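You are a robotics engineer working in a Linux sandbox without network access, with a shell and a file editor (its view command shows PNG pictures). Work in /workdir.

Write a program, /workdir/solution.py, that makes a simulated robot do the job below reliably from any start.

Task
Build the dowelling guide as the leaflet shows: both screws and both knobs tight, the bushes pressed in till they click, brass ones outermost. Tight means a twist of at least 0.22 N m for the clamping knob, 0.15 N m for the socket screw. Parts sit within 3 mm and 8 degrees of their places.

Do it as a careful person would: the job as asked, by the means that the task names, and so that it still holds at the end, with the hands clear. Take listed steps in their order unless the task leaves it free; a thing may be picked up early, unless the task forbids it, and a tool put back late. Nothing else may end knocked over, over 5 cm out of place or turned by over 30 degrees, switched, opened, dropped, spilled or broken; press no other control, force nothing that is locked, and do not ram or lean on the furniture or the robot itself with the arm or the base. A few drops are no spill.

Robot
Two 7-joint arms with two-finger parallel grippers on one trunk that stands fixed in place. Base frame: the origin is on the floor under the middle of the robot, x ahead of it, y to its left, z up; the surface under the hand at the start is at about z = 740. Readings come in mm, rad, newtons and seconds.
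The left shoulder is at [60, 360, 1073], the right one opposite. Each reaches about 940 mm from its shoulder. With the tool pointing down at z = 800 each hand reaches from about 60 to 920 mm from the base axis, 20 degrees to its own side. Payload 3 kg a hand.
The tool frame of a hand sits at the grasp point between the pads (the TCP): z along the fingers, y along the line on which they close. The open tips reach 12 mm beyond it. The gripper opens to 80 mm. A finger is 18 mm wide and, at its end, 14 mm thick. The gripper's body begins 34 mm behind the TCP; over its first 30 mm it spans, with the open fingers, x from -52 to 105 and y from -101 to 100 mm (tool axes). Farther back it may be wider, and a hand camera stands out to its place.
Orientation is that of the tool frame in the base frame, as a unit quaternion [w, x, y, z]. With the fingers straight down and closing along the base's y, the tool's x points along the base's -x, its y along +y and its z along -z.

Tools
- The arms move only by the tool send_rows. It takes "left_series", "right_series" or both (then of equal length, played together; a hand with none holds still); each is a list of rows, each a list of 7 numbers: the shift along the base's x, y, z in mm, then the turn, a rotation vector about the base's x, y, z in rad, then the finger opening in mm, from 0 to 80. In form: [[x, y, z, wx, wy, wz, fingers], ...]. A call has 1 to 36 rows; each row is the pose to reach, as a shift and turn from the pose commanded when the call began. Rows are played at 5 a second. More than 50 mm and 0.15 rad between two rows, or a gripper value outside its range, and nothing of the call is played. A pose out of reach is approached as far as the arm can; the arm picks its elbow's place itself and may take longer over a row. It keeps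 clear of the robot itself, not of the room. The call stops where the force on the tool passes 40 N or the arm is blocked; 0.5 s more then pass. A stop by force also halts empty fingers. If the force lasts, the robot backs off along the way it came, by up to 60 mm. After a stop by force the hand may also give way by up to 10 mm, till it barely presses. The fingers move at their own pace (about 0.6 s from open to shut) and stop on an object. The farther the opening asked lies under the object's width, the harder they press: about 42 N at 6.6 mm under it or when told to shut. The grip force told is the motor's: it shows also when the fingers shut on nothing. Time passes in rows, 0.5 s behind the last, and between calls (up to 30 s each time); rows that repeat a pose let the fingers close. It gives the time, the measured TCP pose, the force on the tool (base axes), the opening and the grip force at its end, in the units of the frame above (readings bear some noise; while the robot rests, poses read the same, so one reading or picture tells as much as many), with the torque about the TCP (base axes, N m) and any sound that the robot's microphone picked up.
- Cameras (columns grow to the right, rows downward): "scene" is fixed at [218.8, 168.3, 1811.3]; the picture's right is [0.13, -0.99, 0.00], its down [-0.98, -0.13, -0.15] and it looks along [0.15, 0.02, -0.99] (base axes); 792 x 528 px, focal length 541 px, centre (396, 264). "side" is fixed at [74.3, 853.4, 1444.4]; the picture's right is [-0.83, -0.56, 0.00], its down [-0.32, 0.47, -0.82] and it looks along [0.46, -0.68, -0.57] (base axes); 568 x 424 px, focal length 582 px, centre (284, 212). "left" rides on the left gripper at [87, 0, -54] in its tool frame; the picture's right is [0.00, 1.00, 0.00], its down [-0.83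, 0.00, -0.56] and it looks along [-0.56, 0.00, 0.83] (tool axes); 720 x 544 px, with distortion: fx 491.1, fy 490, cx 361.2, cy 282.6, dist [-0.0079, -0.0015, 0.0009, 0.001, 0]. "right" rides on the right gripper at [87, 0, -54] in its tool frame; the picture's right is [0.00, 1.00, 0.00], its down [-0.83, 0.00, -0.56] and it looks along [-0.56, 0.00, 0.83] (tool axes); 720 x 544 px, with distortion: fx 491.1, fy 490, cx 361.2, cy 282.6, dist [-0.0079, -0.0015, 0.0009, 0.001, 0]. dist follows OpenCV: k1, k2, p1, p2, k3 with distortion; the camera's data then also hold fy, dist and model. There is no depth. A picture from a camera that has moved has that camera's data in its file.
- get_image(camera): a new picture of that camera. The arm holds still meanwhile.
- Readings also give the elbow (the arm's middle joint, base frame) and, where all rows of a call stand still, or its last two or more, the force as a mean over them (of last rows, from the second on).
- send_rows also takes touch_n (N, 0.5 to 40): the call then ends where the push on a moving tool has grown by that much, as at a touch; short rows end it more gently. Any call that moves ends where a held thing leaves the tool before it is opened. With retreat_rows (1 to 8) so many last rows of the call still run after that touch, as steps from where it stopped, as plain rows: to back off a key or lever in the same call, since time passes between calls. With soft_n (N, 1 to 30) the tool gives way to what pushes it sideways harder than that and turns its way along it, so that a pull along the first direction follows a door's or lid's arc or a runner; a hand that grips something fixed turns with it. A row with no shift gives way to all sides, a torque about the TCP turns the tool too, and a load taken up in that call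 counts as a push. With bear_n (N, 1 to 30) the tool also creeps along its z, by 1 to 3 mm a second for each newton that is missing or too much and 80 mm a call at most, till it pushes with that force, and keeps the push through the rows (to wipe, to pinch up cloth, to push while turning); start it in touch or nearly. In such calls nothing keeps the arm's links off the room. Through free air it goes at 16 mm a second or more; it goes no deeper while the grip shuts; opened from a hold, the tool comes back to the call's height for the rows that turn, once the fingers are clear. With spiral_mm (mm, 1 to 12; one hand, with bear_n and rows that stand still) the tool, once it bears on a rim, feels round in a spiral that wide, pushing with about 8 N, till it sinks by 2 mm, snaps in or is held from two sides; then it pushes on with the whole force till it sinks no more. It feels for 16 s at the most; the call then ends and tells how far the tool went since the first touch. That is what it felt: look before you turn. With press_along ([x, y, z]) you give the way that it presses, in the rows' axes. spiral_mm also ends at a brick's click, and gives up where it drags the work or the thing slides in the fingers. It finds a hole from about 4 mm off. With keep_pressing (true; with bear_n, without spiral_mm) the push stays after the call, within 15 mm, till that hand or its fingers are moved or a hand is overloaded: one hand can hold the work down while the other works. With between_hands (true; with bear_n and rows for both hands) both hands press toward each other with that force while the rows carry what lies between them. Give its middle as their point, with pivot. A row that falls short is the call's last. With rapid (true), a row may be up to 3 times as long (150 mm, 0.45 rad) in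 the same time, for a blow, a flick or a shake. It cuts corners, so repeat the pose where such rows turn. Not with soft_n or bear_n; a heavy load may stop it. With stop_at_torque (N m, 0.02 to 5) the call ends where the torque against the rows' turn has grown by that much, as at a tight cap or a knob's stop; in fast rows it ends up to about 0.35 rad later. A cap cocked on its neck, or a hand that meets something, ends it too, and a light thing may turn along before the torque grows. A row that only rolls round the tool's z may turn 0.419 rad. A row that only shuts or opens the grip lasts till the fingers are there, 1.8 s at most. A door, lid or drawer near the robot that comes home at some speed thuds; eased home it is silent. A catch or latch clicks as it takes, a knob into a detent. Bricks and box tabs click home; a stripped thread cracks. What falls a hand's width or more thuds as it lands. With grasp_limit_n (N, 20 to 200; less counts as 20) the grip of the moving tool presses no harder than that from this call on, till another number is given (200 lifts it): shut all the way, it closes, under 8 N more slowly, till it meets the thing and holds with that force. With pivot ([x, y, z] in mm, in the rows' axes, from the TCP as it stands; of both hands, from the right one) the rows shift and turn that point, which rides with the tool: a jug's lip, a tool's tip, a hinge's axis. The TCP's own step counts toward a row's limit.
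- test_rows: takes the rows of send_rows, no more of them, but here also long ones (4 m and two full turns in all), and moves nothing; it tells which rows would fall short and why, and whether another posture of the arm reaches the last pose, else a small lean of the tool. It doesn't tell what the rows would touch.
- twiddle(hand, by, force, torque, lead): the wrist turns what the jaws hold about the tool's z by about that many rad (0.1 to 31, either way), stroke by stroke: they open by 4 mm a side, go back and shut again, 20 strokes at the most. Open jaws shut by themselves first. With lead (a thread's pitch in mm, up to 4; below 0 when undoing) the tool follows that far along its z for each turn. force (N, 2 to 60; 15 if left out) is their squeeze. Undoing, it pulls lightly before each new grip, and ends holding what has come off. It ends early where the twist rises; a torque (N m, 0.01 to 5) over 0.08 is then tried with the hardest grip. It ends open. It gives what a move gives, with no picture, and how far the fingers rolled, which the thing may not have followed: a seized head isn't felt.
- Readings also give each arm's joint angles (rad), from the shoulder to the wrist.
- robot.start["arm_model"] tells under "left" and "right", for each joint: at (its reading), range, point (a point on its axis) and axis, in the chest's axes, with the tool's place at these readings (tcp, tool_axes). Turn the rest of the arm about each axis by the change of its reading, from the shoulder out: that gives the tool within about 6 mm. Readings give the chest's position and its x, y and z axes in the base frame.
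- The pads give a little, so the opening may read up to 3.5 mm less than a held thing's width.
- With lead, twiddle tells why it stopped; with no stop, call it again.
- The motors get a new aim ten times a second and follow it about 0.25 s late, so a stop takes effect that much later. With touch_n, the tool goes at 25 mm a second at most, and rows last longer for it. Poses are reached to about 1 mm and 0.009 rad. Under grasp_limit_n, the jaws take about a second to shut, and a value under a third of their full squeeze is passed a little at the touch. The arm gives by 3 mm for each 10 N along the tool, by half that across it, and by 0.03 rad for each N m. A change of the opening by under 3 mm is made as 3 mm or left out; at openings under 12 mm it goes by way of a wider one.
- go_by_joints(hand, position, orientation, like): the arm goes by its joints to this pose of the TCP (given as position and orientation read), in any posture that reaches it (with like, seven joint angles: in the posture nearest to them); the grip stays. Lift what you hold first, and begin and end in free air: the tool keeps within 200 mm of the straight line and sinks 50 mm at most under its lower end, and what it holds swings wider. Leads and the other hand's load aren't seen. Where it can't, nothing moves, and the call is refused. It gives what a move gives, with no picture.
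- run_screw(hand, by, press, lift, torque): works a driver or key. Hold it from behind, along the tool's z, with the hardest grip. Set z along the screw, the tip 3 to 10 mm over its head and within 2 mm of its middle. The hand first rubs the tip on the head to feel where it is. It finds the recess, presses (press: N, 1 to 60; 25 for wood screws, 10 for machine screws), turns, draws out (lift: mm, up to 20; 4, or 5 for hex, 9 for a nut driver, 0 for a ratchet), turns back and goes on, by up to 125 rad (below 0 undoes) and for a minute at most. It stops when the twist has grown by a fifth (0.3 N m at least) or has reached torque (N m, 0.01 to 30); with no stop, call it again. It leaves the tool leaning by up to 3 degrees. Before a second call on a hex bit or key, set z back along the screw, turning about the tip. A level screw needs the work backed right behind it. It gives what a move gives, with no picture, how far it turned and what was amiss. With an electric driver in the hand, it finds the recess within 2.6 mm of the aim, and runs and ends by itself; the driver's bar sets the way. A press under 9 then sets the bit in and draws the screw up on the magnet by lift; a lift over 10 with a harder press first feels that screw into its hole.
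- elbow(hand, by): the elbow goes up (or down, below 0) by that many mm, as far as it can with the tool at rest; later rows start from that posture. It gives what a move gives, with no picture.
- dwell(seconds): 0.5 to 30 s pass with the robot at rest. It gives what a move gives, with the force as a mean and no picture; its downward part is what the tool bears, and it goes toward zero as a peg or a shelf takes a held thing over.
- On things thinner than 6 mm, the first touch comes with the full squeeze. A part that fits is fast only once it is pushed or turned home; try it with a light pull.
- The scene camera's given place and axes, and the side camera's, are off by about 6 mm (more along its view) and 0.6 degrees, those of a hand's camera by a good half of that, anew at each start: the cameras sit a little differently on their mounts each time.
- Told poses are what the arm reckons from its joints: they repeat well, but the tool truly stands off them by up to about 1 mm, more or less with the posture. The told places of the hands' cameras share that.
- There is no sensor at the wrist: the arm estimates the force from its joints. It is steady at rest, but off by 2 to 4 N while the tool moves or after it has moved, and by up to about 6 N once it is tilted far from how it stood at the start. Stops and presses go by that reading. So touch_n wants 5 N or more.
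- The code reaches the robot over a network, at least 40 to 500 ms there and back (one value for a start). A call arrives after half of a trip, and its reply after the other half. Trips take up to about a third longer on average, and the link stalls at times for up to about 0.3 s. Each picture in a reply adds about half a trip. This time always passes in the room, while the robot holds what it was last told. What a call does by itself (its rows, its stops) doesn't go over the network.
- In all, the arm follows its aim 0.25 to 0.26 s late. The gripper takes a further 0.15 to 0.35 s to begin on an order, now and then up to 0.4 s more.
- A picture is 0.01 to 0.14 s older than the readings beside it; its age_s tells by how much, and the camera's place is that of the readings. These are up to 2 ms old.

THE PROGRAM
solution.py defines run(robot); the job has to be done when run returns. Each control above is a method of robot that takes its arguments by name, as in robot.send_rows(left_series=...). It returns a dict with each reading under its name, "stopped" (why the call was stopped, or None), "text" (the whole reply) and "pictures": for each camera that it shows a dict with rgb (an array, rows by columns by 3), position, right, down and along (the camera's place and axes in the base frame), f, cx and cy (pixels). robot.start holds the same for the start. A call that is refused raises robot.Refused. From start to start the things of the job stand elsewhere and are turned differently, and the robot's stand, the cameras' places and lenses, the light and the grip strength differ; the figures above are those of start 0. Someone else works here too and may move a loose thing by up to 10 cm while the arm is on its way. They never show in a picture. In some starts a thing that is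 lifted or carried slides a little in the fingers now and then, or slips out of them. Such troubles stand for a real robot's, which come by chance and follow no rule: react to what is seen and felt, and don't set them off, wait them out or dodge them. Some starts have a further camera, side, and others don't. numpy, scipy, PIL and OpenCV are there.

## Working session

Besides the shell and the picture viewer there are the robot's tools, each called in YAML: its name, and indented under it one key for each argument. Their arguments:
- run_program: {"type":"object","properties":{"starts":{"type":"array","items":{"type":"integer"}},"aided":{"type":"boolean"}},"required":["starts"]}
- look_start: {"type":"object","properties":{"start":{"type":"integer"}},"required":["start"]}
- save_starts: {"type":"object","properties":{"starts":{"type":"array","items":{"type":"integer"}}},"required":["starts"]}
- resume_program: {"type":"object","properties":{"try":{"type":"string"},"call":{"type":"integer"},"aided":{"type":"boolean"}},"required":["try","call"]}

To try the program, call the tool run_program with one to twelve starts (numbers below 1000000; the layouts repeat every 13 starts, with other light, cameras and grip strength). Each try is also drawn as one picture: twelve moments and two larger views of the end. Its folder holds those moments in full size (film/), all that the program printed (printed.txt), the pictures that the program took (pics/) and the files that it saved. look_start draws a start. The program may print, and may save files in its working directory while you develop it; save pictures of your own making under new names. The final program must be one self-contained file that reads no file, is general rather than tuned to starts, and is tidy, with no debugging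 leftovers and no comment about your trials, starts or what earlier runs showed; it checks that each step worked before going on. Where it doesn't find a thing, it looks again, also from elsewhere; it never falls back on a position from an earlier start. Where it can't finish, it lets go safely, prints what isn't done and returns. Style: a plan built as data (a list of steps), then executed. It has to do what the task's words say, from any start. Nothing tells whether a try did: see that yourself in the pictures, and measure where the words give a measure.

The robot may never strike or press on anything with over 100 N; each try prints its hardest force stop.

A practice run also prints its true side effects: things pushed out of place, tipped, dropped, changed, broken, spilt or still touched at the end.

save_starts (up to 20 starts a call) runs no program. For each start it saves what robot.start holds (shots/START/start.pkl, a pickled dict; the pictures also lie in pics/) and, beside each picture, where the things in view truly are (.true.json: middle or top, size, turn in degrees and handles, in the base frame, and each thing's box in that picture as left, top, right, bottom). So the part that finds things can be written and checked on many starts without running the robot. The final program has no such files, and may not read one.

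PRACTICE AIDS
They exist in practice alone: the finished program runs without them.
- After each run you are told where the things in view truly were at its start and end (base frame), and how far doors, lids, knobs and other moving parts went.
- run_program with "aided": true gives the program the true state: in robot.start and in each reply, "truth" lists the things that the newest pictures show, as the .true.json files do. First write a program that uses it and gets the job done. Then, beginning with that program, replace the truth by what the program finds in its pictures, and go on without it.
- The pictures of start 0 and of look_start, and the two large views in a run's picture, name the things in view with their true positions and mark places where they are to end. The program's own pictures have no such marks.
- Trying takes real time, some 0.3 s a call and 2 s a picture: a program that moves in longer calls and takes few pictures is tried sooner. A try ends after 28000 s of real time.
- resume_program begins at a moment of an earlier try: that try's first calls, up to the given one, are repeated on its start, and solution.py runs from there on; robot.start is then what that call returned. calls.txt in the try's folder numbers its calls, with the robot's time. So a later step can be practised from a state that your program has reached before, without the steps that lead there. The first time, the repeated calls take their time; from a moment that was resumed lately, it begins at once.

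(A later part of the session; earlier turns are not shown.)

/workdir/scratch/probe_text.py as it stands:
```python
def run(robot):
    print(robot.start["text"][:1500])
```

resume_program:
  try: "048_start199"
  call: 121
  aided: true

```text
start 199: the program ran to its end; ended at 260 s after 0 calls; force stops 1, the hardest at 40 N; side effects: jig board is still touched; picture: runs/050_start199/film.png
truly, at the start (base frame, mm): dowelling guide base middle [531.0, -85.0, 788.0], turned -90.0 degrees; aluminium stop bar middle [641.0, -48.0, 761.0], turned 54.0 degrees; blue guide plate middle [432.0, -85.0, 757.0], turned -90.0 degrees; spacer block middle [341.0, 48.0, 763.0], turned 158.0 degrees; wide washer middle [542.0, 100.0, 767.0], turned -90.0 degrees; spacer block middle [359.0, -190.0, 763.0], turned -10.0 degrees; wide washer middle [598.0, 100.0, 767.0], turned -90.0 degrees; clamping knob middle [405.0, 146.0, 765.0], turned 76.0 degrees; socket screw middle [672.0, -143.0, 748.0], turned -99.0 degrees; clamping knob middle [342.0, -247.0, 765.0], turned -117.0 degrees; socket screw middle [542.0, -231.0, 757.0], turned -30.0 degrees; brass bush middle [604.0, 51.0, 762.0], turned -111.0 degrees; steel bush middle [290.0, -77.0, 750.0], turned -14.0 degrees; steel bush middle [334.0, -147.0, 762.0], turned -95.0 degrees; brass bush middle [665.0, -208.0, 753.0], turned -107.0 degrees; t-handle hex key middle [632.0, -275.0, 810.0], turned -90.0 degrees
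truly, at the end (base frame, mm): dowelling guide base middle [531.0, -85.0, 788.0], turned -90.0 degrees; aluminium stop bar middle [559.0, -85.0, 784.0], turned 90.0 degrees; blue guide plate middle [432.0, -85.0, 757.0], turned -90.0 degrees; spacer block middle [341.0, 48.0, 763.0], turned 158.0 degrees; wide washer middle [542.0, 100.0, 767.0], turned -90.0 degrees; spacer block middle [359.0, -190.0, 763.0], turned -10.0 degrees; wide washer middle [598.0, 100.0, 767.0], turned -90.0 degrees; clamping knob middle [405.0, 146.0, 765.0], turned 76.0 degrees; socket screw middle [410.0, -275.0, 757.0], turned -152.0 degrees; clamping knob middle [342.0, -247.0, 765.0], turned -117.0 degrees; socket screw middle [542.0, -231.0, 757.0], turned -30.0 degrees; brass bush middle [604.0, 51.0, 762.0], turned -111.0 degrees; steel bush middle [290.0, -77.0, 750.0], turned -14.0 degrees; steel bush middle [334.0, -147.0, 762.0], turned -95.0 degrees; brass bush middle [665.0, -208.0, 753.0], turned -107.0 degrees; caddy middle [492.0, -451.0, 755.0], turned -90.0 degrees
t: 259.8
left_position: [439.0, 471.2, 1040.1]
left_orientation: [-0.002, 0.003, 1.0, 0.002]
left_force: [1.6, 1.3, -1.8]
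left_torque: [-0.22, 0.1, -0.02]
left_grip_width: 19.8
left_finger_force: 0.0
left_joint angles: [-0.29, -0.429, 0.005, 2.595, -0.002, 0.977, -0.29]
left_elbow: [6.0, 343.0, 1395.0]
right_position: [411.1, -281.7, 765.8]
right_orientation: [-0.047, 0.709, -0.702, -0.047]
right_force: [0.6, -1.3, 0.3]
right_torque: [0.33, 0.21, 0.1]
right_grip_width: 20.2
right_finger_force: 0.1
right_joint angles: [0.209, 0.304, 0.129, 2.733, 0.93, 0.108, -2.175]
right_elbow: [226.9, -314.1, 1350.0]
right joints allow a turn about the tool's z of: [4.538, -3.142]
chest position: [0.0, -0.1, 1073.0]
chest axes: [[1.0, 0.0, 0.0], [0.0, 1.0, 0.0], [0.0, 0.0, 1.0]]
stops so far: 1, the hardest at 40 N
stopped in row 2 (right hand): the force on the tool changed by as much as was asked; the commanded pose now lies on the row's line, as far along as the tool got
```

```bash
cd /workdir && cp scratch/sol_047.py solution.py && md5sum solution.py
```

```text
9dc73ab65d6c76fee60ee7a0b2ee1914  solution.py
```

```bash
cd /workdir && cp scratch/probe_text.py solution.py; sed -n '320,780p' runs/048_start199/calls.txt | awk '{d=$2-p; p=$2; if ($4!="get_image" && $4!="test_rows") printf "%s:%s(%.1f) ", $1, substr($4,1,4), d; else printf "%s ", substr($4,1,1)}'; echo; ls runs/048_start199/pics | head -5; ls runs/048_start199/pics | wc -l
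```

```text
t 321:send(6.2) g 323:send(1.4) 324:send(2.0) 325:send(1.7) 326:send(3.2) 327:send(1.0) 328:send(3.2) 329:send(1.5) 330:send(3.2) 331:send(1.2) 332:send(3.1) 333:send(1.6) 334:send(3.2) 335:send(0.9) 336:send(3.2) 337:send(1.6) 338:send(3.1) 339:send(1.0) 340:send(3.2) 341:send(1.6) 342:send(3.1) 343:send(1.4) 344:send(3.2) 345:send(1.8) 346:send(3.2) 347:send(1.1) 348:send(3.2) 349:send(1.6) 350:send(3.6) 351:send(1.2) 352:send(3.2) 353:send(1.6) 354:send(2.7) 355:send(1.2) 356:send(1.6) g t 359:send(1.0) 360:send(1.8) g 362:send(1.3) 363:send(2.2) 364:send(1.3) 365:send(2.0) g t 368:send(2.7) g 370:send(2.2) g 372:send(1.2) 373:run_(21.3) 374:send(1.7) g t 377:send(3.0) g 379:send(2.2) g 381:send(1.2) 382:run_(17.9) 383:send(1.8) g t 386:send(2.8) g 388:send(2.7) g 390:send(1.2) 391:send(2.0) 392:send(1.0) 393:send(1.5) g t 396:send(4.0) g 398:send(1.2) 399:send(2.0) 400:send(1.7) 401:send(2.6) g t 404:send(2.3) g 406:send(1.7) g 408:send(1.1) 409:send(3.1) 410:send(0.9) 411:send(1.6) 412:send(1.7) 413:send(0.9) g t 416:send(3.8) t 418:send(5.2) g 420:send(1.3) 421:send(1.9) 422:send(1.8) 423:send(2.4) g t 426:send(2.2) g 428:send(1.6) g 430:send(1.1) 431:send(3.1) 432:send(1.0) 433:send(1.6) 434:send(1.5) 435:send(1.0) g t 438:send(1.1) 439:send(2.6) g 441:send(1.2) 442:send(2.2) 443:send(1.7) 444:send(2.0) g t 447:send(2.0) g 449:send(1.7) g 451:send(1.1) 452:send(1.6) 453:send(1.5) 454:send(1.1) 455:send(1.6) g t 458:send(1.0) 459:send(4.6) g 461:send(1.3) 462:send(2.2) 463:send(1.1) 464:send(2.0) g t 467:send(2.8) g 469:send(1.8) g 471:send(1.2) 472:send(1.4) 473:send(1.2) 474:send(1.6) g t 477:send(2.7) g 479:send(1.2) 480:send(2.2) 481:send(1.2) 482:send(2.0) g t 485:send(3.0) g 487:send(1.7) g 489:send(1.1) 490:send(1.4) 491:send(1.2) 492:send(1.5)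 g t 495:send(4.0) t 497:send(5.0) g t 500:send(4.7) t 502:send(2.6) g t 505:send(3.6) g t 508:send(3.6) g t 511:send(5.7) 512:send(2.7) g 514:send(1.2) g 516:send(2.6) g 518:send(1.2) g 520:send(2.5) g 522:send(1.3) g 524:send(1.8) g 526:send(1.4) g 528:send(3.6) g 530:send(1.3) g 532:send(2.4) g 534:send(1.2) g 536:send(2.4) g 538:send(1.2) g 540:send(2.0) g 542:send(1.2) g t 545:send(2.9) t 547:send(6.1) g t 550:send(3.6) g t 553:send(3.6) g t 556:send(4.0) g 558:send(1.2) 559:send(2.0) 560:send(1.7) 561:send(2.4) g t 564:send(2.6) g 566:send(1.7) g 568:send(0.9) 569:send(1.5) 570:send(0.9) 571:send(1.6) 572:send(1.6) 573:send(0.9) g t 576:send(4.1) 577:go_b(2.1) t 579:send(3.3) g 581:send(2.1) 582:send(2.0) 583:send(1.8) 584:send(3.2) 585:send(1.1) 586:send(3.2) 587:send(1.5) 588:send(3.2) 589:send(1.1) 590:send(3.2) 591:send(2.0) 592:send(3.2) 593:send(1.1) 594:send(3.2) 595:send(1.5) 596:send(3.1) 597:send(1.2) 598:send(3.2) 599:send(1.7) 600:send(3.2) 601:send(1.2) 602:send(3.2) 603:send(1.6) 604:send(3.2) 605:send(1.0) 606:send(3.2) 607:send(1.6) 608:send(3.2) 609:send(1.0) 610:send(3.3) 611:send(1.8) 612:send(3.2) 613:send(1.1) 614:send(3.2) 615:send(1.8) 616:send(1.1) 617:send(1.2) 618:send(1.1) 619:send(1.2) 620:send(1.2) 621:send(1.2) 622:send(1.1) 623:send(1.2) 624:send(1.1) 625:send(1.2) 626:send(1.2) 627:send(1.1) 628:send(1.2) 629:send(1.2) 630:send(1.2) 631:send(1.1) 632:send(1.2) 633:send(1.2) 634:send(1.1) 635:send(1.2) 636:send(1.2) 637:send(1.1) 638:send(1.2) 639:send(1.2) 640:send(1.1) 641:send(1.2) 642:send(2.8) 643:send(1.6) 644:send(1.2) 645:send(1.1) 646:send(1.2) 647:send(1.2) 648:send(1.2) 649:send(1.2) 650:send(1.1) 651:send(1.6) 652:send(1.6) g t 655:send(3.3) t 657:send(3.6) g 659:send(1.2) 660:send(2.0) 661:send(1.7) 662:send(2.6) g t 665:send(2.4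) g 667:send(1.8) g 669:send(1.1) 670:send(1.5) 671:send(1.0) 672:send(1.6) 673:send(1.5) 674:send(1.0) g t 677:send(4.2) g 679:send(1.7) 680:send(2.0) 681:send(1.7) 682:send(3.2) 683:send(1.0) 684:send(3.1) 685:send(1.7) 686:send(3.2) 687:send(1.1) 688:send(3.2) 689:send(1.7) 690:send(3.1) 691:send(1.0) 692:send(3.1) 693:send(1.8) 694:send(3.2) 695:send(1.0) 696:send(3.1) 697:send(1.7) 698:send(3.2) 699:send(1.1) 700:send(3.3) 701:send(1.7) 702:send(3.2) 703:send(1.1) 704:send(3.2) 705:send(1.7) 706:send(3.2) 707:send(1.1) 708:send(3.2) 709:send(1.7) 710:send(3.1) 711:send(1.2) 712:send(3.2) 713:send(1.7) 714:send(1.1) 715:send(1.2) 716:send(1.2) 717:send(1.2) 718:send(1.1) 719:send(1.2) 720:send(1.2) 721:send(1.1) 722:send(1.2) 723:send(1.2) 724:send(1.1) 725:send(1.2) 726:send(1.3) 727:send(1.2) 728:send(1.1) 729:send(1.2) 730:send(1.2) 731:send(1.1) 732:send(1.2) 733:send(1.1) 734:send(1.2) 735:send(1.2) 736:send(1.2) 737:send(1.1) 738:send(1.2) 739:send(1.2) 740:send(3.1) 741:send(1.9) 742:send(1.2) 743:send(1.2) 744:send(1.1) 745:send(1.2) 746:send(1.4) 747:send(1.1) 748:send(1.2) 749:send(1.6) g t 752:send(4.8) t 754:send(4.6) g 756:send(1.2) 757:send(2.2) 758:send(1.1) 759:send(2.0) g t 762:send(1.9) g 764:send(2.0) g 766:send(1.2) 767:send(1.5) 768:send(1.3) 769:send(1.2) 770:send(1.6) g t 773:send(3.5) t 775:send(3.8) 776:send(1.4) 777:send(1.0) 778:send(2.5) 779:send(1.2) 780:send(1.1) 
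000_left.json
000_left.png
000_right.json
000_right.png
000_scene.json
436
```

resume_program:
  try: "048_start199"
  call: 302
  aided: true

```text
start 199: the program ran to its end; ended at 619 s after 0 calls; force stops 1, the hardest at 77 N; side effects: dowel screw2 is still touched; picture: runs/051_start199/film.png
truly, at the start (base frame, mm): dowelling guide base middle [531.0, -85.0, 788.0], turned -90.0 degrees; aluminium stop bar middle [641.0, -48.0, 761.0], turned 54.0 degrees; blue guide plate middle [432.0, -85.0, 757.0], turned -90.0 degrees; spacer block middle [341.0, 48.0, 763.0], turned 158.0 degrees; wide washer middle [542.0, 100.0, 767.0], turned -90.0 degrees; spacer block middle [359.0, -190.0, 763.0], turned -10.0 degrees; wide washer middle [598.0, 100.0, 767.0], turned -90.0 degrees; clamping knob middle [405.0, 146.0, 765.0], turned 76.0 degrees; socket screw middle [672.0, -143.0, 748.0], turned -99.0 degrees; clamping knob middle [342.0, -247.0, 765.0], turned -117.0 degrees; socket screw middle [542.0, -231.0, 757.0], turned -30.0 degrees; brass bush middle [604.0, 51.0, 762.0], turned -111.0 degrees; steel bush middle [290.0, -77.0, 750.0], turned -14.0 degrees; steel bush middle [334.0, -147.0, 762.0], turned -95.0 degrees; brass bush middle [665.0, -208.0, 753.0], turned -107.0 degrees; t-handle hex key middle [632.0, -275.0, 810.0], turned -90.0 degrees
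truly, at the end (base frame, mm): dowelling guide base middle [531.0, -86.0, 788.0], turned -91.0 degrees; aluminium stop bar middle [559.0, -86.0, 784.0], turned 90.0 degrees; blue guide plate middle [432.0, -85.0, 757.0], turned -90.0 degrees; spacer block middle [341.0, 48.0, 763.0], turned 158.0 degrees; wide washer middle [542.0, 100.0, 767.0], turned -90.0 degrees; spacer block middle [359.0, -190.0, 763.0], turned -10.0 degrees; wide washer middle [598.0, 100.0, 767.0], turned -90.0 degrees; clamping knob middle [405.0, 146.0, 765.0], turned 76.0 degrees; socket screw middle [560.0, -40.0, 785.0], turned -90.0 degrees; clamping knob middle [342.0, -247.0, 765.0], turned -117.0 degrees; socket screw middle [440.0, 9.0, 972.0], turned -108.0 degrees; steel bush middle [290.0, -77.0, 750.0], turned -14.0 degrees; steel bush middle [334.0, -147.0, 762.0], turned -95.0 degrees; parts board middle [490.0, -85.0, 747.0], turned -90.0 degrees; washer rest middle [570.0, 100.0, 759.0], turned 0.0 degrees; dark filler stick middle [416.0, 207.0, 765.0], turned 90.0 degrees
t: 619.1
left_position: [443.3, 23.3, 985.7]
left_orientation: [-0.322, -0.629, 0.677, -0.206]
left_force: [-1.1, 2.8, 0.0]
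left_torque: [-0.2, -0.13, -0.03]
left_grip_width: 11.8
left_finger_force: 38.0
left_joint angles: [0.047, -0.023, 0.499, 2.417, 1.127, 0.859, 1.216]
left_elbow: [123.0, 317.0, 1391.0]
right_position: [440.0, -106.6, 1081.5]
right_orientation: [0.245, -0.593, 0.709, 0.293]
right_force: [-0.1, -1.8, 0.5]
right_torque: [0.17, 0.24, 0.05]
right_grip_width: 17.8
right_finger_force: 0.1
right_joint angles: [1.642, -1.042, -1.225, 2.63, -0.473, 0.606, -0.6]
right_elbow: [155.9, -613.1, 1256.0]
right joints allow a turn about the tool's z of: [3.491, -3.491]
chest position: [0.0, -0.1, 1073.0]
chest axes: [[1.0, -0.0001, 0.0], [0.0001, 1.0, 0.0], [0.0, 0.0, 1.0]]
stops so far: 2, the hardest at 77 N
```

```bash
cd /workdir && cp scratch/sol_047.py solution.py && md5sum solution.py
```

```text
9dc73ab65d6c76fee60ee7a0b2ee1914  solution.py
```

```bash
cd /workdir && md5sum solution.py scratch/sol_047.py && ls runs | tail -4 && ls src && wc -l src/*.py && grep -n "^def \|^class \|^    def " solution.py | sed -n '1,200p'
```

```text
9dc73ab65d6c76fee60ee7a0b2ee1914  solution.py
9dc73ab65d6c76fee60ee7a0b2ee1914  scratch/sol_047.py
048_start205
049_start199
050_start199
051_start199
a_geom.py
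b_view.py
c_shape.py
d_fit.py
e_kinds.py
f_world.py
g_find.py
h_hand.py
i_grasp.py
j_cell.py
k_steps.py
   112 src/a_geom.py
   116 src/b_view.py
   124 src/c_shape.py
    71 src/d_fit.py
   155 src/e_kinds.py
   169 src/f_world.py
   193 src/g_find.py
   193 src/h_hand.py
   262 src/i_grasp.py
   534 src/j_cell.py
   290 src/k_steps.py
  2219 total
21:class Trouble(Exception):
25:class OutOfReach(Trouble):
31:def unit(v):
36:def rot(vector):
40:def rotvec(matrix):
44:def turn(axis, degrees):
48:def angle(a, b):
53:def swing(a, b):
61:def heading(v):
65:def wrap(degrees, period=360.0):
69:def lattice(*ticks):
73:class Pose:
76:    def __init__(self, p=(0, 0, 0), R=None):
80:    def __call__(self, points):
83:    def __matmul__(self, other):
87:    def inv(self):
90:    def shifted(self, shift):
93:    def turned(self, R, about=None):
98:    def axis(self):
102:    def tilt(self):
106:    def yaw(self):
110:def near(a, b, distance, degrees=180):
120:def box_corners(x, y, z):
124:def sampled(image, pixels):
130:class View:
134:    def __init__(self, picture, hand):
147:    def remount(self, mount):
157:    def depth(self, points):
160:    def project(self, points):
170:    def sees(self, points, margin=4):
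178:    def colours(self, pixels):
181:    def tints(self, points):
188:    def edges_near(self, pixels, normals, reach):
207:class EdgeMap:
211:    def __init__(self, view, centre, radius):
224:    def total(self, pixels, normals, shifts):
233:def circle(radius, x=0.0, y=0.0, lobes=0.0):
239:def oblong(length, width, x=0.0, y=0.0):
243:def rounded(length, width, radius):
247:class Prism:
251:    def __init__(self, outline, low, high, holes=(), rounding=0.0):
258:    def placed(self, pose):
263:    def contains(self, points):
270:    def rims(self, spacing):
284:    def uprights(self, eye, spacing):
296:    def skin(self, spacing):
306:class Shape:
310:    def __init__(self, spacing, *prisms):
323:    def contains(self, points):
326:    def hides(self, points, eye):
329:    def screens(self, points, eye):
338:    def edges(self, eye):
357:def shown(points, view, others):
366:def outline(shape, pose, view, others=()):
376:def fit(shape, pose, views, slack, reaches=(4, 3, 2, 2), others=(), axes=np.eye(3), calibrate=False):
412:def agreement(shape, pose, views, others=()):
432:class Paint:
440:    def match(self, tints):
447:class Spot:
456:class Grip:
468:    def thin(self):
474:class Kind:
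491:    def small(self):
495:    def landmark(self):
499:    def likenesses(self):
512:def bush(name, bore, paint):
567:class Thing:
573:    def shape(self):
577:    def middle(self):
586:class Relief:
590:    def __init__(self, heights=None):
595:    def cells(cls, points):
599:    def ground_plan(cls, step=1):
602:    def add(self, points):
605:    def at(self, points, margin=1):
611:    def gap(self, points, margin):
615:def disc(radius):
620:def stereo(a, b):
643:def consensus(clouds):
654:def leaning_sheets(points):
675:class World:
678:    def __init__(self):
682:    def all(self, kind):
685:    def the(self, kind):
690:    def loose(self, kind):
693:    def missing(self):
696:    def placed(self):
700:    def beside(self, thing=None):
705:    def looks(self, kind):
715:    def relief(self, *without):
722:    def ground(self):
726:    def vacant(self, kind, pose):
731:    def lose(self, thing):
735:    def add(self, kind, pose):
741:    def update(self, thing, pose):
756:def merit(kind, pose, views, others):
766:def borne_out(thing, worth, pose, least):
771:def facing(views, point, most=4):
781:def attitudes(kind, yaw, leaning):
795:def likeliest(finds):
799:def settle(kind, pose, views, ground, others):
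814:def search(kind, place, yaw, leaning, views, ground, others):
841:def peaks(share, weight, width, length, most):
859:class Survey:
862:    def __init__(self, world, centre, pairs):
869:    def run(self):
882:    def shows(self, thing):
892:    def mark_clutter(self):
900:    def painted(self, paint, surface, where):
912:    def hints(self, kind, spot, ground, thorough):
929:    def find(self, kind, thorough):
950:def upright(yaw):
954:def tool_yaw(pose):
959:def backed(pose, distance):
963:def viewpoint(target, distance, yaw, lean):
969:class Hand:
972:    def __init__(self, robot, readings, name):
984:    def pose(self):
989:    def width(self):
993:    def hold(self):
998:    def wound_up(self):
1002:    def twist(self):
1006:    def push(self):
1009:    def posture(self, pose):
1024:    def mid_yaw(self, place):
1027:    def yaw(self, pose):
1032:    def effort(self, pose):
1044:    def between(self, a, b, step):
1055:    def path(self, legs):
1061:    def reaches(self, legs):
1066:    def rows(self, poses):
1075:    def call(self, control, **arguments):
1091:    def play(self, poses, **options):
1100:    def go(self, *legs):
1112:    def feel(self, goal, force=7, step=5):
1119:    def fingers(self, opening, squeeze=200):
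1123:    def unwind(self):
1128:    def as_obstacle(self):
1132:    def look(self):
1147:def finger_boxes(width, opening):
1154:def box_skins(boxes, spacing):
1164:def box_distance(points, boxes):
1173:def finger_skin(width, opening):
1177:def has_room(relief, R, places, width, opening, margin, body_margin, sparse=1):
1183:def roomiest(relief, tool, width, extra=0, run_up=0):
1194:class Holds:
1206:def holds(kind):
1238:class Move:
1251:def droop(frame):
1256:def cheapest(moves):
1260:def picking(relief, hands, thing, wanted, onward, shunned, bound):
1293:def putting(relief, hand, goals, held, width, most_lean):
1305:def hands_apart(given, given_width, taken, taken_width):
1319:def meeting(giver, taker, relative, _barred):
1333:def passing(giver, given, width, takes):
1344:def straight_takes(relief, hand, kind, goals):
1357:def tip_presses(hands, spot):
1370:def drags(fixed, relief, hands, thing):
1376:    def tightness(tool, shifts=0):
1381:    def presses(*spot):
1405:class Seat:
1419:    def pose(self, world):
1422:    def goals(self, world, rise=0.0):
1427:def nearest_turn(poses, pose):
1431:def swept(hand, start, end, opening=0):
1439:class Cell:
1442:    def __init__(self, robot):
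1449:    def clicked(self):
1452:    def forget_clicks(self):
1456:    def other(self, hand):
1459:    def relief(self, *without):
1464:    def together(self, *goals):
1474:    def route(self, hand, goal, opening=0):
1484:    def rest(self, hand, afresh=False):
1492:    def park(self):
1496:    def travel(self, hand, goal, opening=None, then=(), alone=True):
1518:    def find_plate(self, views):
1527:    def calibrate(self):
1561:    def photograph(self):
1580:    def survey(self, *needed):
1599:    def refit(self, thing, view, least=FAIR, most=np.inf):
1613:    def refit_seat(self, seat, view):
1619:    def refit_load(self, hand, *views):
1637:    def viewpoints(self, hand, place):
1647:    def inspect(self, thing, least=FAIR):
1669:    def plan_pick(self, thing, seat=None):
1693:    def plan_drag(self, thing):
1712:    def make_room(self, thing):
1721:    def drag(self, hand, tool, shift):
1730:    def close_on(self, hand, thing, move):
1740:    def first_choice(self, things, seat):
1748:    def approach(self, choice, seat):
1776:    def pick(self, choice, seat=None):
1792:    def lift(self, hand):
1802:    def hand_over(self, giver, take):
1826:    def plan_put(self, hand, seat):
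1829:    def spares(self, seat):
1836:    def fetch(self, seat):
1852:    def let_go(self, hand, opening):
1857:    def lay_downs(self, hand):
```

```bash
cd /workdir && sed -n '1066,1145p' solution.py && sed -n '1693,1890p' solution.py
```

```text
    def rows(self, poses):
        """The poses as shifts and turns from here. Turns run on past half a circle."""
        now, rows, last = self.pose, [], np.zeros(3)
        for pose in poses:
            short = rotvec(pose.R @ now.R.T)
            last = min((short, short - 2 * np.pi * unit(short)), key=lambda vector: np.linalg.norm(vector - last))
            rows.append([float(v) for v in (*(pose.p - now.p), *last, self.opening)])
        return rows

    def call(self, control, **arguments):
        """Use a control of the robot; what the hand holds goes along."""
        try:
            reply = getattr(self.robot, control)(**arguments)
        except self.robot.Refused as refusal:
            raise Trouble(f"{control} was refused: {refusal}") from None
        self.readings.update(reply)
        heard = reply["text"].partition("heard:")[2].partition("\n")[0]
        self.clicked |= "snap" in heard or "click" in heard
        if self.load:
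            self.load.pose = self.pose @ self.grasp
            if "left the tool" in reply["text"] or self.width < 0.5 * self.load_width:
                lost, self.load = self.load, None
                raise Trouble(f"the {lost.kind.name} slipped out of the {self.name} hand")
        return reply

    def play(self, poses, **options):
        """Send the poses as rows. Tells why they ended early, if they did."""
        while poses:
            reply = self.call("send_rows", **{self.name + "_series": self.rows(poses[:36])}, **options)
            poses = poses[36:]
            if reply["stopped"] or "out of reach" in reply["text"]:
                return reply["stopped"] or "out of reach"
        return None

    def go(self, *legs):
        """Move through free air."""
        goal = legs[-1][0]
        for _ in range(2):
            stop = self.play(self.path(legs))
            if stop:
                break
            if near(self.pose, goal, 2, 1.2):
                return
            legs = [(goal, 8)]
        raise Trouble(f"the {self.name} hand did not get to its place: {stop or 'it stays off its aim'}")

    def feel(self, goal, force=7, step=5):
        """Move slowly to the goal, or till something pushes back twice. Tells whether something did."""
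        for _ in range(2):
            if not self.play(self.between(self.pose, goal, step) + [goal], touch_n=force):
                return False
        return True

    def fingers(self, opening, squeeze=200):
        self.opening = float(np.clip(opening, 0, 80))
        self.play([self.pose], grasp_limit_n=squeeze)

    def unwind(self):
        """Go home by the joints, into a posture that leaves them all much room."""
        self.call("go_by_joints", hand=self.name, position=(self.home.p - self.bias).tolist(), orientation=[0, 0, 1, 0],
                  like=[0, -0.4, 0, 2.6, 0, 0.95, -0.3])

    def as_obstacle(self):
        fingers = (Prism(oblong(20, 18, 0, side * (self.width / 2 + 9)), PALM, TIP + 1) for side in (1, -1))
        return Thing(replace(BOARD, shape=Shape(8, *fingers)), self.pose)

    def look(self):
        return View(self.call("get_image", camera=self.name)["pictures"][self.name], self)


# ---------------------------------------------------------------- choosing how to hold things

# The gripper's body, its camera and the wrist, as boxes in the tool frame.
BODY = np.array([((-25, -101, -46), (25, 101, PALM)), ((-32, -103, -110), (32, 103, -46)),
                 ((-53, -18, -86), (-28, 18, -44)), ((30, -17, -72), (106, 17, -41)),
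                 ((-52, -52, -250), (52, 52, -110))], float)
# From roomy to tight: a cost, the jaws' play, the margins round the fingers and round the body.
ROOMS = ((0, 12, 4, 8), (3, 8, 2.5, 6), (7, 5, 1.5, 5), (20, 5, 1.5, 1))
AWKWARD = 125   # the cost of a grip that is taken only if there is no other way

    def plan_drag(self, thing):
        """The best way to slide a thing to where it can be taken, near the board. Small parts in the way go along,
        which is worse on the board, since they may drop off its edge."""
        small = [other for other in self.world.beside(thing) if other.kind.small and not other.seated]
        fixed, relief, best = self.relief(thing, *small), self.relief(thing), (np.inf,)
        off, on_board = thing.middle - self.centre, thing.pose(thing.shape.sample)[:, 2].min() > TABLE + 8
        ways = [way for way in drags(fixed, relief, self.hands, thing)
                if (np.abs(off + way[3]) < np.maximum(np.abs(off) + 20, (180, 250, 99))).all()]
        ways.sort(key=lambda way: way[0] - 0.3 * np.linalg.norm(way[3]))
        for cost, hand, tool, shift in ways[:24]:
            moved = Thing(thing.kind, thing.pose.shifted(shift))
            bumps = relief.gap(moved.pose(moved.shape.sample), 1) < fixed.gap(moved.pose(moved.shape.sample), 1) - 2
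            cost, bound = cost + (40 if on_board else 15) * bumps, 60 - 0.3 * np.linalg.norm(shift)
            cost += picking(fixed if bumps else relief, self.hands, moved, lambda R: True, lambda *_: 0, (),
                            min(bound, best[0] - cost)).cost
            if cost < best[0] - 0.01:
                best = cost, hand, tool, shift
        return best[1:]

    def make_room(self, thing):
        """Take away a small part that lies beside a thing."""
        gaps = {other: np.linalg.norm(other.middle - thing.middle) - thing.shape.radius
                for other in self.world.beside(thing) if other.kind.small and not other.seated}
        for other in sorted(gaps, key=gaps.get):
            if gaps[other] < 70 and self.plan_pick(other).tool:
                return self.set_aside(self.pick(lambda: [other]))
        raise Trouble(f"the {thing.kind.name} lies where the fingers cannot get at it")

    def drag(self, hand, tool, shift):
        self.travel(hand, tool.shifted(60 * Z), 0, [tool, tool.shifted(shift)])
        hand.go((tool.shifted(40 * Z), 8))
        hand.feel(tool.shifted(-4 * Z), 6, 4)
        hand.play([hand.pose.shifted(-2.5 * Z)] * 2)
        end = hand.pose.shifted(shift)
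        hand.play([*hand.between(hand.pose, end, 4), end], touch_n=11)
        hand.go((hand.pose.shifted(8 * Z), 4), (hand.pose.shifted(40 * Z), 10))

    def close_on(self, hand, thing, move):
        """Shut the fingers, which stand about at the move's pose, and check what they find."""
        hand.fingers(0)
        if not move.width - 4.5 < hand.width < move.width + 1.5:
            found = hand.width
            hand.fingers(move.opening)
            raise Trouble(f"the fingers shut to {found:.1f} mm on the {thing.kind.name}")
        off = hand.pose.inv()(move.tool.p) * (1, 0, 1)
        hand.load, hand.grasp, hand.load_width = thing, Pose(off) @ move.held.inv(), hand.width

    def first_choice(self, things, seat):
        """The first of the things that can be taken well, or else the one that can be taken best, and the move."""
        plans = []
        for thing in things:
            if all(move.cost > AWKWARD / 2 for _, move in plans):
                plans.append((thing, self.plan_pick(thing, seat)))
        return min(plans, key=lambda plan: plan[1].cost)

    def approach(self, choice, seat):
        """Bring a hand over a thing of the choice, which is freed first if it is hemmed in, and see that it still lies
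        there. Tells the thing and the move that takes it."""
        inspected, doubted = [], []
        for count in range(12):
            thing, move = self.first_choice(choice(), seat)
            tricky = thing in doubted or thing.pose.tilt > 0.5 or move.cost > AWKWARD or self.shunned
            if tricky and thing not in inspected:
                inspected.append(thing)
                if not self.inspect(thing):
                    raise Trouble(f"the {thing.kind.name} is no longer where it was")
            elif move.cost > AWKWARD and (count < 5 or not move.tool) and (plan := self.plan_drag(thing)):
                self.drag(*plan)
                self.survey(thing.kind)
                inspected.clear()
            elif not move.tool:
                self.make_room(thing)
                inspected.clear()
            else:
                was = thing.pose
                self.travel(move.hand, backed(move.tool, 42), move.opening, [move.tool, move.tool.shifted(60 * Z)])
                if not self.refit(thing, move.hand.look()) and thing not in doubted:
                    doubted.append(thing)
                    inspected.clear()
                elif np.linalg.norm(thing.middle - was(thing.shape.middle)) < 3:
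                    return thing, replace(move, tool=thing.pose @ was.inv() @ move.tool)
        raise Trouble(f"the {thing.kind.name} does not keep still")

    def pick(self, choice, seat=None):
        """Take one of the things that choice() lists. Tells the hand that holds it."""
        thing, move = self.approach(choice, seat)
        hand = move.hand
        self.shunned.append(move.tool.R[:, 1])
        hand.go((backed(move.tool, 30), 8))
        if hand.feel(backed(move.tool, -move.sink)):
            if not near(hand.pose, backed(move.tool, -move.sink / 2), 3 + move.sink / 2):
                raise Trouble(f"the fingers met something on their way to the {thing.kind.name}")
            hand.play([hand.pose.shifted(0.4 * Z)])
        self.close_on(hand, thing, move)
        self.lift(hand)
        self.refit_load(hand, hand.look())
        self.shunned.pop()
        return hand

    def lift(self, hand):
        """Raise the load and, where there is room, bring it in from the table's edge, over which it could be lost."""
        if hand.load.kind is KEY and 1 < hand.load.pose.tilt < 12:  # askew in its hole, it would lift the stand
            hand.go((hand.pose.turned(swing(hand.load.pose.axis, Z), hand.load.pose(10 * Z)), 2))
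        relief, clear = self.relief(), hand.pose.shifted(24 * Z)
        inward = np.clip(self.centre[0] - 90 - clear.p[0], 0, 70)
        *goals, straight = (clear.shifted(26 * Z + share * inward * X) for share in (1, 0.5, 0))
        goal = next((goal for goal in goals if relief.gap(swept(hand, clear, goal), 8).min() > 4), straight)
        hand.go((clear, 6), (goal, 13))

    def hand_over(self, giver, take):
        """Pass the giver's load to the other hand."""
        thing, taker = giver.load, take.hand
        given = take.tool @ take.held.inv() @ giver.grasp.inv()
        self.travel(giver, given, then=[backed(given, 150)])
        view = giver.look()
        self.travel(taker, backed(take.tool, 150), take.opening, [take.tool], alone=False)
        try:
            taker.go((backed(take.tool, 70), 25), (backed(take.tool, 50), 10))
            self.refit_load(giver, view, taker.look())
            take.tool = thing.pose @ take.held
            taker.go((backed(take.tool, 28), 8))
            if taker.feel(take.tool) and not near(taker.pose, take.tool, 2.5):
                raise Trouble(f"the hands met in passing the {thing.kind.name}")
            self.close_on(taker, thing, take)
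        except Trouble:
            taker.go((backed(taker.pose, 150), 15))
            raise
        giver.load = None
        giver.fingers(giver.width + 13)
        giver.go((backed(giver.pose, 30), 10), (backed(giver.pose, 150), 30))
        self.rest(giver)
        self.refit_load(taker, taker.look())

    def plan_put(self, hand, seat):
        return putting(self.relief(), hand, seat.goals(self.world, 1), *hand.hold, seat.lean + 7)

    def spares(self, seat):
        """The loose things that go to the seat, the nearest first."""
        if not self.world.loose(seat.kind):
            self.survey(seat.kind)
        place = seat.pose(self.world).p
        return sorted(self.world.loose(seat.kind), key=lambda thing: np.linalg.norm(thing.middle - place))

    def fetch(self, seat):
        """Get a part into a hand such that it can be put at the seat. Tells that hand."""
        for _ in range(6):
            hand = next((hand for hand in self.hands if hand.load), None) or self.pick(lambda: self.spares(seat), seat)
            if self.plan_put(hand, seat).tool:
                return hand
            takes = straight_takes(self.relief(), self.other(hand), seat.kind, seat.goals(self.world, -1.2))
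            take = passing(hand, *hand.hold, takes)
            if take.tool:
                self.hand_over(hand, take)
            else:
                self.set_aside(hand, seat)
        raise Trouble(f"no grip on the {seat.kind.name} will put it in place")

    # ------------------------------------------------------------ putting

    def let_go(self, hand, opening):
        hand.load = None
        hand.fingers(opening)
        hand.go((hand.pose.shifted(15 * Z), 8), (hand.pose.shifted(45 * Z), 15))

    def lay_downs(self, hand):
        """Moves that lay the load down, first in a way that it will stay and where the board has the most room."""
        kind, relief, board = hand.load.kind, self.relief(), self.world.the(BOARD).pose
        level = board.p[2] + 12
        bare = np.abs(relief.at(Relief.ground_plan()) - level) < 1
        room = np.minimum(cv2.distanceTransform(bare.astype(np.uint8), cv2.DIST_L2, 3), 55)
        places = board(lattice(np.arange(-140, 101, 20), np.arange(-210, 211, 20), [12]).reshape(-1, 3))
        places = sorted(places, key=lambda p: 0.03 * np.linalg.norm(p - hand.load.middle) - room[Relief.cells(p)])
        hanging = Pose(R=DOWN @ hand.grasp.R)
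        tilts = [tilt for tilt in (*kind.tilts, *[180] * kind.flips, hanging.tilt) if abs(tilt - hanging.tilt) < 48]
        rests = [swing(hanging.axis, turn(Z, heading(hanging.axis)) @ turn(Y, tilt) @ Z) @ hanging.R for tilt in tilts]
        fingers = finger_skin(round(hand.width), round(hand.width) + 12)
        lowest = np.vstack([kind.shape.sample, hand.grasp.inv()(fingers)])
        for rest, (margin, step), (k, place) in product(rests, ((10, 90), (3, 15)), enumerate(places[:150])):
            turns = [turn(Z, yaw) @ rest for yaw in range(k * 15 % step, 360, step)]
            poses = [Pose(place - R @ kind.shape.middle, R) for R in turns]
            poses = [pose.shifted((level + 3 - pose(lowest)[:, 2].min()) * Z) for pose in poses]
            poses = [pose for pose in poses if relief.gap(pose(kind.shape.sample), margin) > 2]
            if (move := putting(relief, hand, poses, *hand.hold, 48)).tool:
                yield move

    def set_aside(self, hand, seat=None):
        """Lay the load down, if possible where it can be taken again in a way that gets it to the seat."""
        if hand.load.kind is KEY and angle(hand.grasp.axis, -Z) < 40 and self.world.all(STAND):
            return self.let_go(hand, self.lower(hand, self.key_seat))
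        moves = list(islice(self.lay_downs(hand), 12 if seat else 1))
        if not moves:
            raise Trouble(f"there is no room to lay the {hand.load.kind.name} down")
        laid = (Thing(hand.load.kind, move.tool.shifted(-3 * Z) @ hand.grasp) for move in moves)
        handy = (move for move, thing in zip(moves, laid) if seat and self.plan_pick(thing, seat).cost < 70)
        move = next(handy, moves[0])
        self.travel(hand, move.tool.shifted(20 * Z), then=[move.tool])
        hand.feel(move.tool.shifted(-8 * Z))
        self.let_go(hand, move.opening)
```

```bash
cd /workdir && cp scratch/probe_text.py solution.py
```

```text
(no output)
```

resume_program:
  try: "048_start199"
  call: 209
  aided: true

```text
start 199: the program ran to its end; ended at 440 s after 0 calls; force stops 0; side effects: dowel screw2 is still touched; picture: runs/052_start199/film.png
truly, at the start (base frame, mm): dowelling guide base middle [531.0, -85.0, 788.0], turned -90.0 degrees; aluminium stop bar middle [641.0, -48.0, 761.0], turned 54.0 degrees; blue guide plate middle [432.0, -85.0, 757.0], turned -90.0 degrees; spacer block middle [341.0, 48.0, 763.0], turned 158.0 degrees; wide washer middle [542.0, 100.0, 767.0], turned -90.0 degrees; spacer block middle [359.0, -190.0, 763.0], turned -10.0 degrees; wide washer middle [598.0, 100.0, 767.0], turned -90.0 degrees; clamping knob middle [405.0, 146.0, 765.0], turned 76.0 degrees; socket screw middle [672.0, -143.0, 748.0], turned -99.0 degrees; clamping knob middle [342.0, -247.0, 765.0], turned -117.0 degrees; socket screw middle [542.0, -231.0, 757.0], turned -30.0 degrees; brass bush middle [604.0, 51.0, 762.0], turned -111.0 degrees; steel bush middle [290.0, -77.0, 750.0], turned -14.0 degrees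; steel bush middle [334.0, -147.0, 762.0], turned -95.0 degrees; brass bush middle [665.0, -208.0, 753.0], turned -107.0 degrees; t-handle hex key middle [632.0, -275.0, 810.0], turned -90.0 degrees
truly, at the end (base frame, mm): dowelling guide base middle [531.0, -86.0, 788.0], turned -91.0 degrees; aluminium stop bar middle [559.0, -86.0, 784.0], turned 90.0 degrees; blue guide plate middle [432.0, -85.0, 757.0], turned -90.0 degrees; spacer block middle [341.0, 48.0, 763.0], turned 158.0 degrees; wide washer middle [542.0, 100.0, 767.0], turned -90.0 degrees; spacer block middle [359.0, -190.0, 763.0], turned -10.0 degrees; wide washer middle [598.0, 100.0, 767.0], turned -90.0 degrees; clamping knob middle [405.0, 146.0, 765.0], turned 76.0 degrees; socket screw middle [560.0, -40.0, 785.0], turned -90.0 degrees; clamping knob middle [342.0, -247.0, 765.0], turned -117.0 degrees; socket screw middle [542.0, -232.0, 758.0], turned -57.0 degrees; brass bush middle [604.0, 51.0, 762.0], turned -111.0 degrees; steel bush middle [290.0, -77.0, 750.0], turned -14.0 degrees; steel bush middle [334.0, -147.0, 762.0], turned -95.0 degrees; brass bush middle [665.0, -208.0, 753.0], turned -107.0 degrees; screw stand middle [566.0, -275.0, 763.0], turned 0.0 degrees
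t: 439.8
left_position: [529.0, -230.5, 778.0]
left_orientation: [-0.036, 0.919, 0.38, 0.097]
left_force: [0.3, 2.0, 10.6]
left_torque: [0.09, 0.24, -0.12]
left_grip_width: 0.0
left_finger_force: 29.5
left_joint angles: [0.661, 1.133, 0.449, 1.124, -0.716, 1.065, -1.091]
left_elbow: [289.0, 137.0, 1140.0]
right_position: [440.4, -470.4, 1040.4]
right_orientation: [0.001, 0.0, 1.0, 0.001]
right_force: [0.9, -0.9, 1.9]
right_torque: [0.24, 0.12, 0.04]
right_grip_width: 29.5
right_finger_force: 0.1
right_joint angles: [0.344, -0.515, -0.602, 2.583, -0.332, 1.018, -0.017]
right_elbow: [-15.1, -437.1, 1380.9]
left joints allow a turn about the tool's z of: [2.618, -3.491]
chest position: [-0.2, 0.0, 1073.0]
chest axes: [[1.0, 0.0, 0.0002], [0.0, 1.0, -0.0001], [-0.0002, 0.0001, 1.0]]
stops so far: 1, the hardest at 40 N
```

```bash
cd /workdir && cp scratch/sol_047.py solution.py && md5sum solution.py
```

```text
9dc73ab65d6c76fee60ee7a0b2ee1914  solution.py
```

```bash
cd /workdir && cp scratch/probe_text.py solution.py
```

```text
(no output)
```

resume_program:
  try: "048_start199"
  call: 210
  aided: true

```text
start 199: the program ran to its end; ended at 442 s after 0 calls; force stops 0; side effects: none; picture: runs/053_start199/film.png
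truly, at the start (base frame, mm): dowelling guide base middle [531.0, -85.0, 788.0], turned -90.0 degrees; aluminium stop bar middle [641.0, -48.0, 761.0], turned 54.0 degrees; blue guide plate middle [432.0, -85.0, 757.0], turned -90.0 degrees; spacer block middle [341.0, 48.0, 763.0], turned 158.0 degrees; wide washer middle [542.0, 100.0, 767.0], turned -90.0 degrees; spacer block middle [359.0, -190.0, 763.0], turned -10.0 degrees; wide washer middle [598.0, 100.0, 767.0], turned -90.0 degrees; clamping knob middle [405.0, 146.0, 765.0], turned 76.0 degrees; socket screw middle [672.0, -143.0, 748.0], turned -99.0 degrees; clamping knob middle [342.0, -247.0, 765.0], turned -117.0 degrees; socket screw middle [542.0, -231.0, 757.0], turned -30.0 degrees; brass bush middle [604.0, 51.0, 762.0], turned -111.0 degrees; steel bush middle [290.0, -77.0, 750.0], turned -14.0 degrees; steel bush middle [334.0, -147.0, 762.0], turned -95.0 degrees; brass bush middle [665.0, -208.0, 753.0], turned -107.0 degrees; t-handle hex key middle [632.0, -275.0, 810.0], turned -90.0 degrees
truly, at the end (base frame, mm): dowelling guide base middle [531.0, -86.0, 788.0], turned -91.0 degrees; aluminium stop bar middle [559.0, -86.0, 784.0], turned 90.0 degrees; blue guide plate middle [432.0, -85.0, 757.0], turned -90.0 degrees; spacer block middle [341.0, 48.0, 763.0], turned 158.0 degrees; wide washer middle [542.0, 100.0, 767.0], turned -90.0 degrees; spacer block middle [359.0, -190.0, 763.0], turned -10.0 degrees; wide washer middle [598.0, 100.0, 767.0], turned -90.0 degrees; clamping knob middle [405.0, 146.0, 765.0], turned 76.0 degrees; socket screw middle [560.0, -40.0, 785.0], turned -90.0 degrees; clamping knob middle [342.0, -247.0, 765.0], turned -117.0 degrees;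 socket screw middle [545.0, -231.0, 757.0], turned -36.0 degrees; brass bush middle [604.0, 51.0, 762.0], turned -111.0 degrees; steel bush middle [290.0, -77.0, 750.0], turned -14.0 degrees; steel bush middle [334.0, -147.0, 762.0], turned -95.0 degrees; brass bush middle [665.0, -208.0, 753.0], turned -107.0 degrees; screw stand middle [566.0, -275.0, 763.0], turned 0.0 degrees
t: 441.5
left_position: [518.8, -229.3, 778.9]
left_orientation: [-0.034, 0.918, 0.382, 0.101]
left_force: [1.5, 1.5, 0.6]
left_torque: [-0.12, -0.04, -0.04]
left_grip_width: 0.0
left_finger_force: 29.5
left_joint angles: [0.66, 1.1, 0.445, 1.185, -0.724, 1.04, -1.054]
left_elbow: [287.0, 138.0, 1150.0]
right_position: [440.6, -470.5, 1040.2]
right_orientation: [0.001, 0.0, 1.0, 0.001]
right_force: [1.6, -1.0, 0.6]
right_torque: [0.24, 0.18, 0.04]
right_grip_width: 29.5
right_finger_force: 0.1
right_joint angles: [0.344, -0.515, -0.602, 2.585, -0.332, 1.018, -0.017]
right_elbow: [-15.1, -437.1, 1380.9]
left joints allow a turn about the tool's z of: [2.618, -3.665]
chest position: [0.0, -0.1, 1073.0]
chest axes: [[1.0, 0.0, 0.0], [0.0, 1.0, 0.0], [0.0, 0.0, 1.0]]
stops so far: 1, the hardest at 40 N
stopped in row 5 (left hand): the force on the tool changed by as much as was asked; the commanded pose now lies on the row's line, as far along as the tool got
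```

```bash
cd /workdir && cp scratch/sol_047.py solution.py && md5sum solution.py && sed -n '1357,1403p' solution.py
```

```text
9dc73ab65d6c76fee60ee7a0b2ee1914  solution.py
def tip_presses(hands, spot):
    """Costs, hands and poses in which the lowest part of the shut finger tips is at the spot."""
    presses, leans = [], [np.eye(3)] + [turn(turn(Z, way) @ X, lean) for lean in (12, 26) for way in range(0, 360, 45)]
    for R in (upright(yaw) @ lean for yaw in range(0, 360, 15) for lean in leans):
        ticks = [[-half * np.sign(rise)] if abs(rise) > 0.02 else [0, -0.6 * half, 0.6 * half]
                 for rise, half in zip(R[2], (8, 13))]
        for x, y in lattice(*ticks).reshape(-1, 2):
            tool = Pose(spot - R @ (x, y, TIP), R)
            cost = 0.3 * (180 - tool.tilt) + 0.3 * np.hypot(x, y)
            presses += [(cost + hand.effort(tool), hand, tool) for hand in hands]
    return [press for press in presses if press[0] < np.inf]


def drags(fixed, relief, hands, thing):
    """Ways to slide a thing along with the finger tips on its top: a cost, the hand, its first pose and the shift.
    The thing keeps off the fixed relief, the hand off the whole one."""
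    skin, steps = thing.pose(thing.shape.skin), np.arange(0, 101, 4)
    tops = skin[skin[:, 2] > skin[:, 2].max() - 0.8]

    def tightness(tool, shifts=0):
        return next((cost for cost, _, *margins in ROOMS
                     if has_room(relief, tool.R, tool.p + shifts, 0, 0, *margins, sparse=2).all()), np.inf)

    @cache
    def presses(*spot):
        found = [(cost + tightness(tool), cost, hand, tool) for cost, hand, tool in tip_presses(hands, spot)]
        return sorted((press for press in found if press[0] < np.inf), key=lambda press: press[0])[:150]

    for way in (turn(Z, yaw) @ X for yaw in range(0, 360, 10)):
        gaps = np.array([np.percentile(skin[::5, 2] - fixed.at(skin[::5] + step * way, 1), 1) for step in steps])
        free = steps[np.logical_and.accumulate((gaps > min(gaps[:2].max(), 0) - 1.5) & (gaps < max(gaps[0], 0) + 2))]
        spot = np.round(tops[tops @ way > (tops @ way).max() - 24].mean(0))
        for length in (length for length in (free.max(initial=0), 0.55 * free.max(initial=0)) if length > 12):
            best, shifts = (np.inf,), np.linspace(0, length, 12)[:, None] * way
            for least, cost, hand, tool in presses(*spot):
                if least < best[0] and (cost := cost + tightness(tool, shifts)) < best[0]:
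                    best = cost, hand, tool
            if best[1:]:
                yield best[0] + 0.05 * length, *best[1:], length * way


# ---------------------------------------------------------------- the robot at its work place

CRUISE = TABLE + 112    # the fingers, and what they carry, travel above this level
ACROSS_GRAIN = turn(Z, 40) @ X  # stereo needs its baseline slanted to the grain of the wood
```

```bash
cd /workdir && cp scratch/probe_text.py solution.py
```

```text
(no output)
```

resume_program:
  try: "048_start199"
  call: 286
  aided: true

```text
start 199: the program ran to its end; ended at 597 s after 0 calls; force stops 1, the hardest at 77 N; side effects: none; picture: runs/054_start199/film.png
truly, at the start (base frame, mm): dowelling guide base middle [531.0, -85.0, 788.0], turned -90.0 degrees; aluminium stop bar middle [641.0, -48.0, 761.0], turned 54.0 degrees; blue guide plate middle [432.0, -85.0, 757.0], turned -90.0 degrees; spacer block middle [341.0, 48.0, 763.0], turned 158.0 degrees; wide washer middle [542.0, 100.0, 767.0], turned -90.0 degrees; spacer block middle [359.0, -190.0, 763.0], turned -10.0 degrees; wide washer middle [598.0, 100.0, 767.0], turned -90.0 degrees; clamping knob middle [405.0, 146.0, 765.0], turned 76.0 degrees; socket screw middle [672.0, -143.0, 748.0], turned -99.0 degrees; clamping knob middle [342.0, -247.0, 765.0], turned -117.0 degrees; socket screw middle [542.0, -231.0, 757.0], turned -30.0 degrees; brass bush middle [604.0, 51.0, 762.0], turned -111.0 degrees; steel bush middle [290.0, -77.0, 750.0], turned -14.0 degrees; steel bush middle [334.0, -147.0, 762.0], turned -95.0 degrees; brass bush middle [665.0, -208.0, 753.0], turned -107.0 degrees; t-handle hex key middle [632.0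, -275.0, 810.0], turned -90.0 degrees
truly, at the end (base frame, mm): dowelling guide base middle [531.0, -86.0, 788.0], turned -91.0 degrees; aluminium stop bar middle [559.0, -86.0, 784.0], turned 90.0 degrees; blue guide plate middle [432.0, -85.0, 757.0], turned -90.0 degrees; spacer block middle [341.0, 48.0, 763.0], turned 158.0 degrees; wide washer middle [542.0, 100.0, 767.0], turned -90.0 degrees; spacer block middle [359.0, -190.0, 763.0], turned -10.0 degrees; wide washer middle [598.0, 100.0, 767.0], turned -90.0 degrees; clamping knob middle [405.0, 146.0, 765.0], turned 76.0 degrees; socket screw middle [560.0, -40.0, 785.0], turned -90.0 degrees; clamping knob middle [342.0, -247.0, 765.0], turned -117.0 degrees; socket screw middle [410.0, -276.0, 757.0], turned -151.0 degrees; brass bush middle [604.0, 51.0, 762.0], turned -111.0 degrees; steel bush middle [290.0, -77.0, 750.0], turned -14.0 degrees; steel bush middle [334.0, -147.0, 762.0], turned -95.0 degrees; brass bush middle [665.0, -208.0, 753.0], turned -107.0 degrees; caddy middle [492.0, -451.0, 755.0], turned -90.0 degrees
t: 597.2
left_position: [439.1, 471.2, 1040.0]
left_orientation: [-0.001, -0.002, 1.0, 0.0]
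left_force: [0.1, 2.4, -1.1]
left_torque: [-0.27, -0.2, -0.2]
left_grip_width: 19.9
left_finger_force: 0.0
left_joint angles: [-0.325, -0.429, 0.038, 2.595, 0.019, 0.976, -0.295]
left_elbow: [7.0, 339.0, 1395.0]
right_position: [411.7, -282.8, 765.5]
right_orientation: [-0.046, 0.715, -0.696, -0.048]
right_force: [1.1, -1.1, 0.3]
right_torque: [0.28, 0.15, 0.23]
right_grip_width: 19.9
right_finger_force: 0.1
right_joint angles: [2.112, -0.606, -2.274, 2.672, -1.311, 0.333, -0.546]
right_elbow: [228.9, -520.1, 1302.0]
right joints allow a turn about the tool's z of: [3.665, -3.142]
chest position: [0.0, -0.1, 1073.0]
chest axes: [[1.0, 0.0, 0.0], [0.0, 1.0, 0.0], [0.0, 0.0, 1.0]]
stops so far: 2, the hardest at 77 N
stopped in row 2 (right hand): the force on the tool changed by as much as was asked; the commanded pose now lies on the row's line, as far along as the tool got
```

```bash
cd /workdir && cp scratch/sol_047.py solution.py && md5sum solution.py
```

```text
9dc73ab65d6c76fee60ee7a0b2ee1914  solution.py
```

```bash
cd /workdir && cp scratch/probe_text.py solution.py
```

```text
(no output)
```

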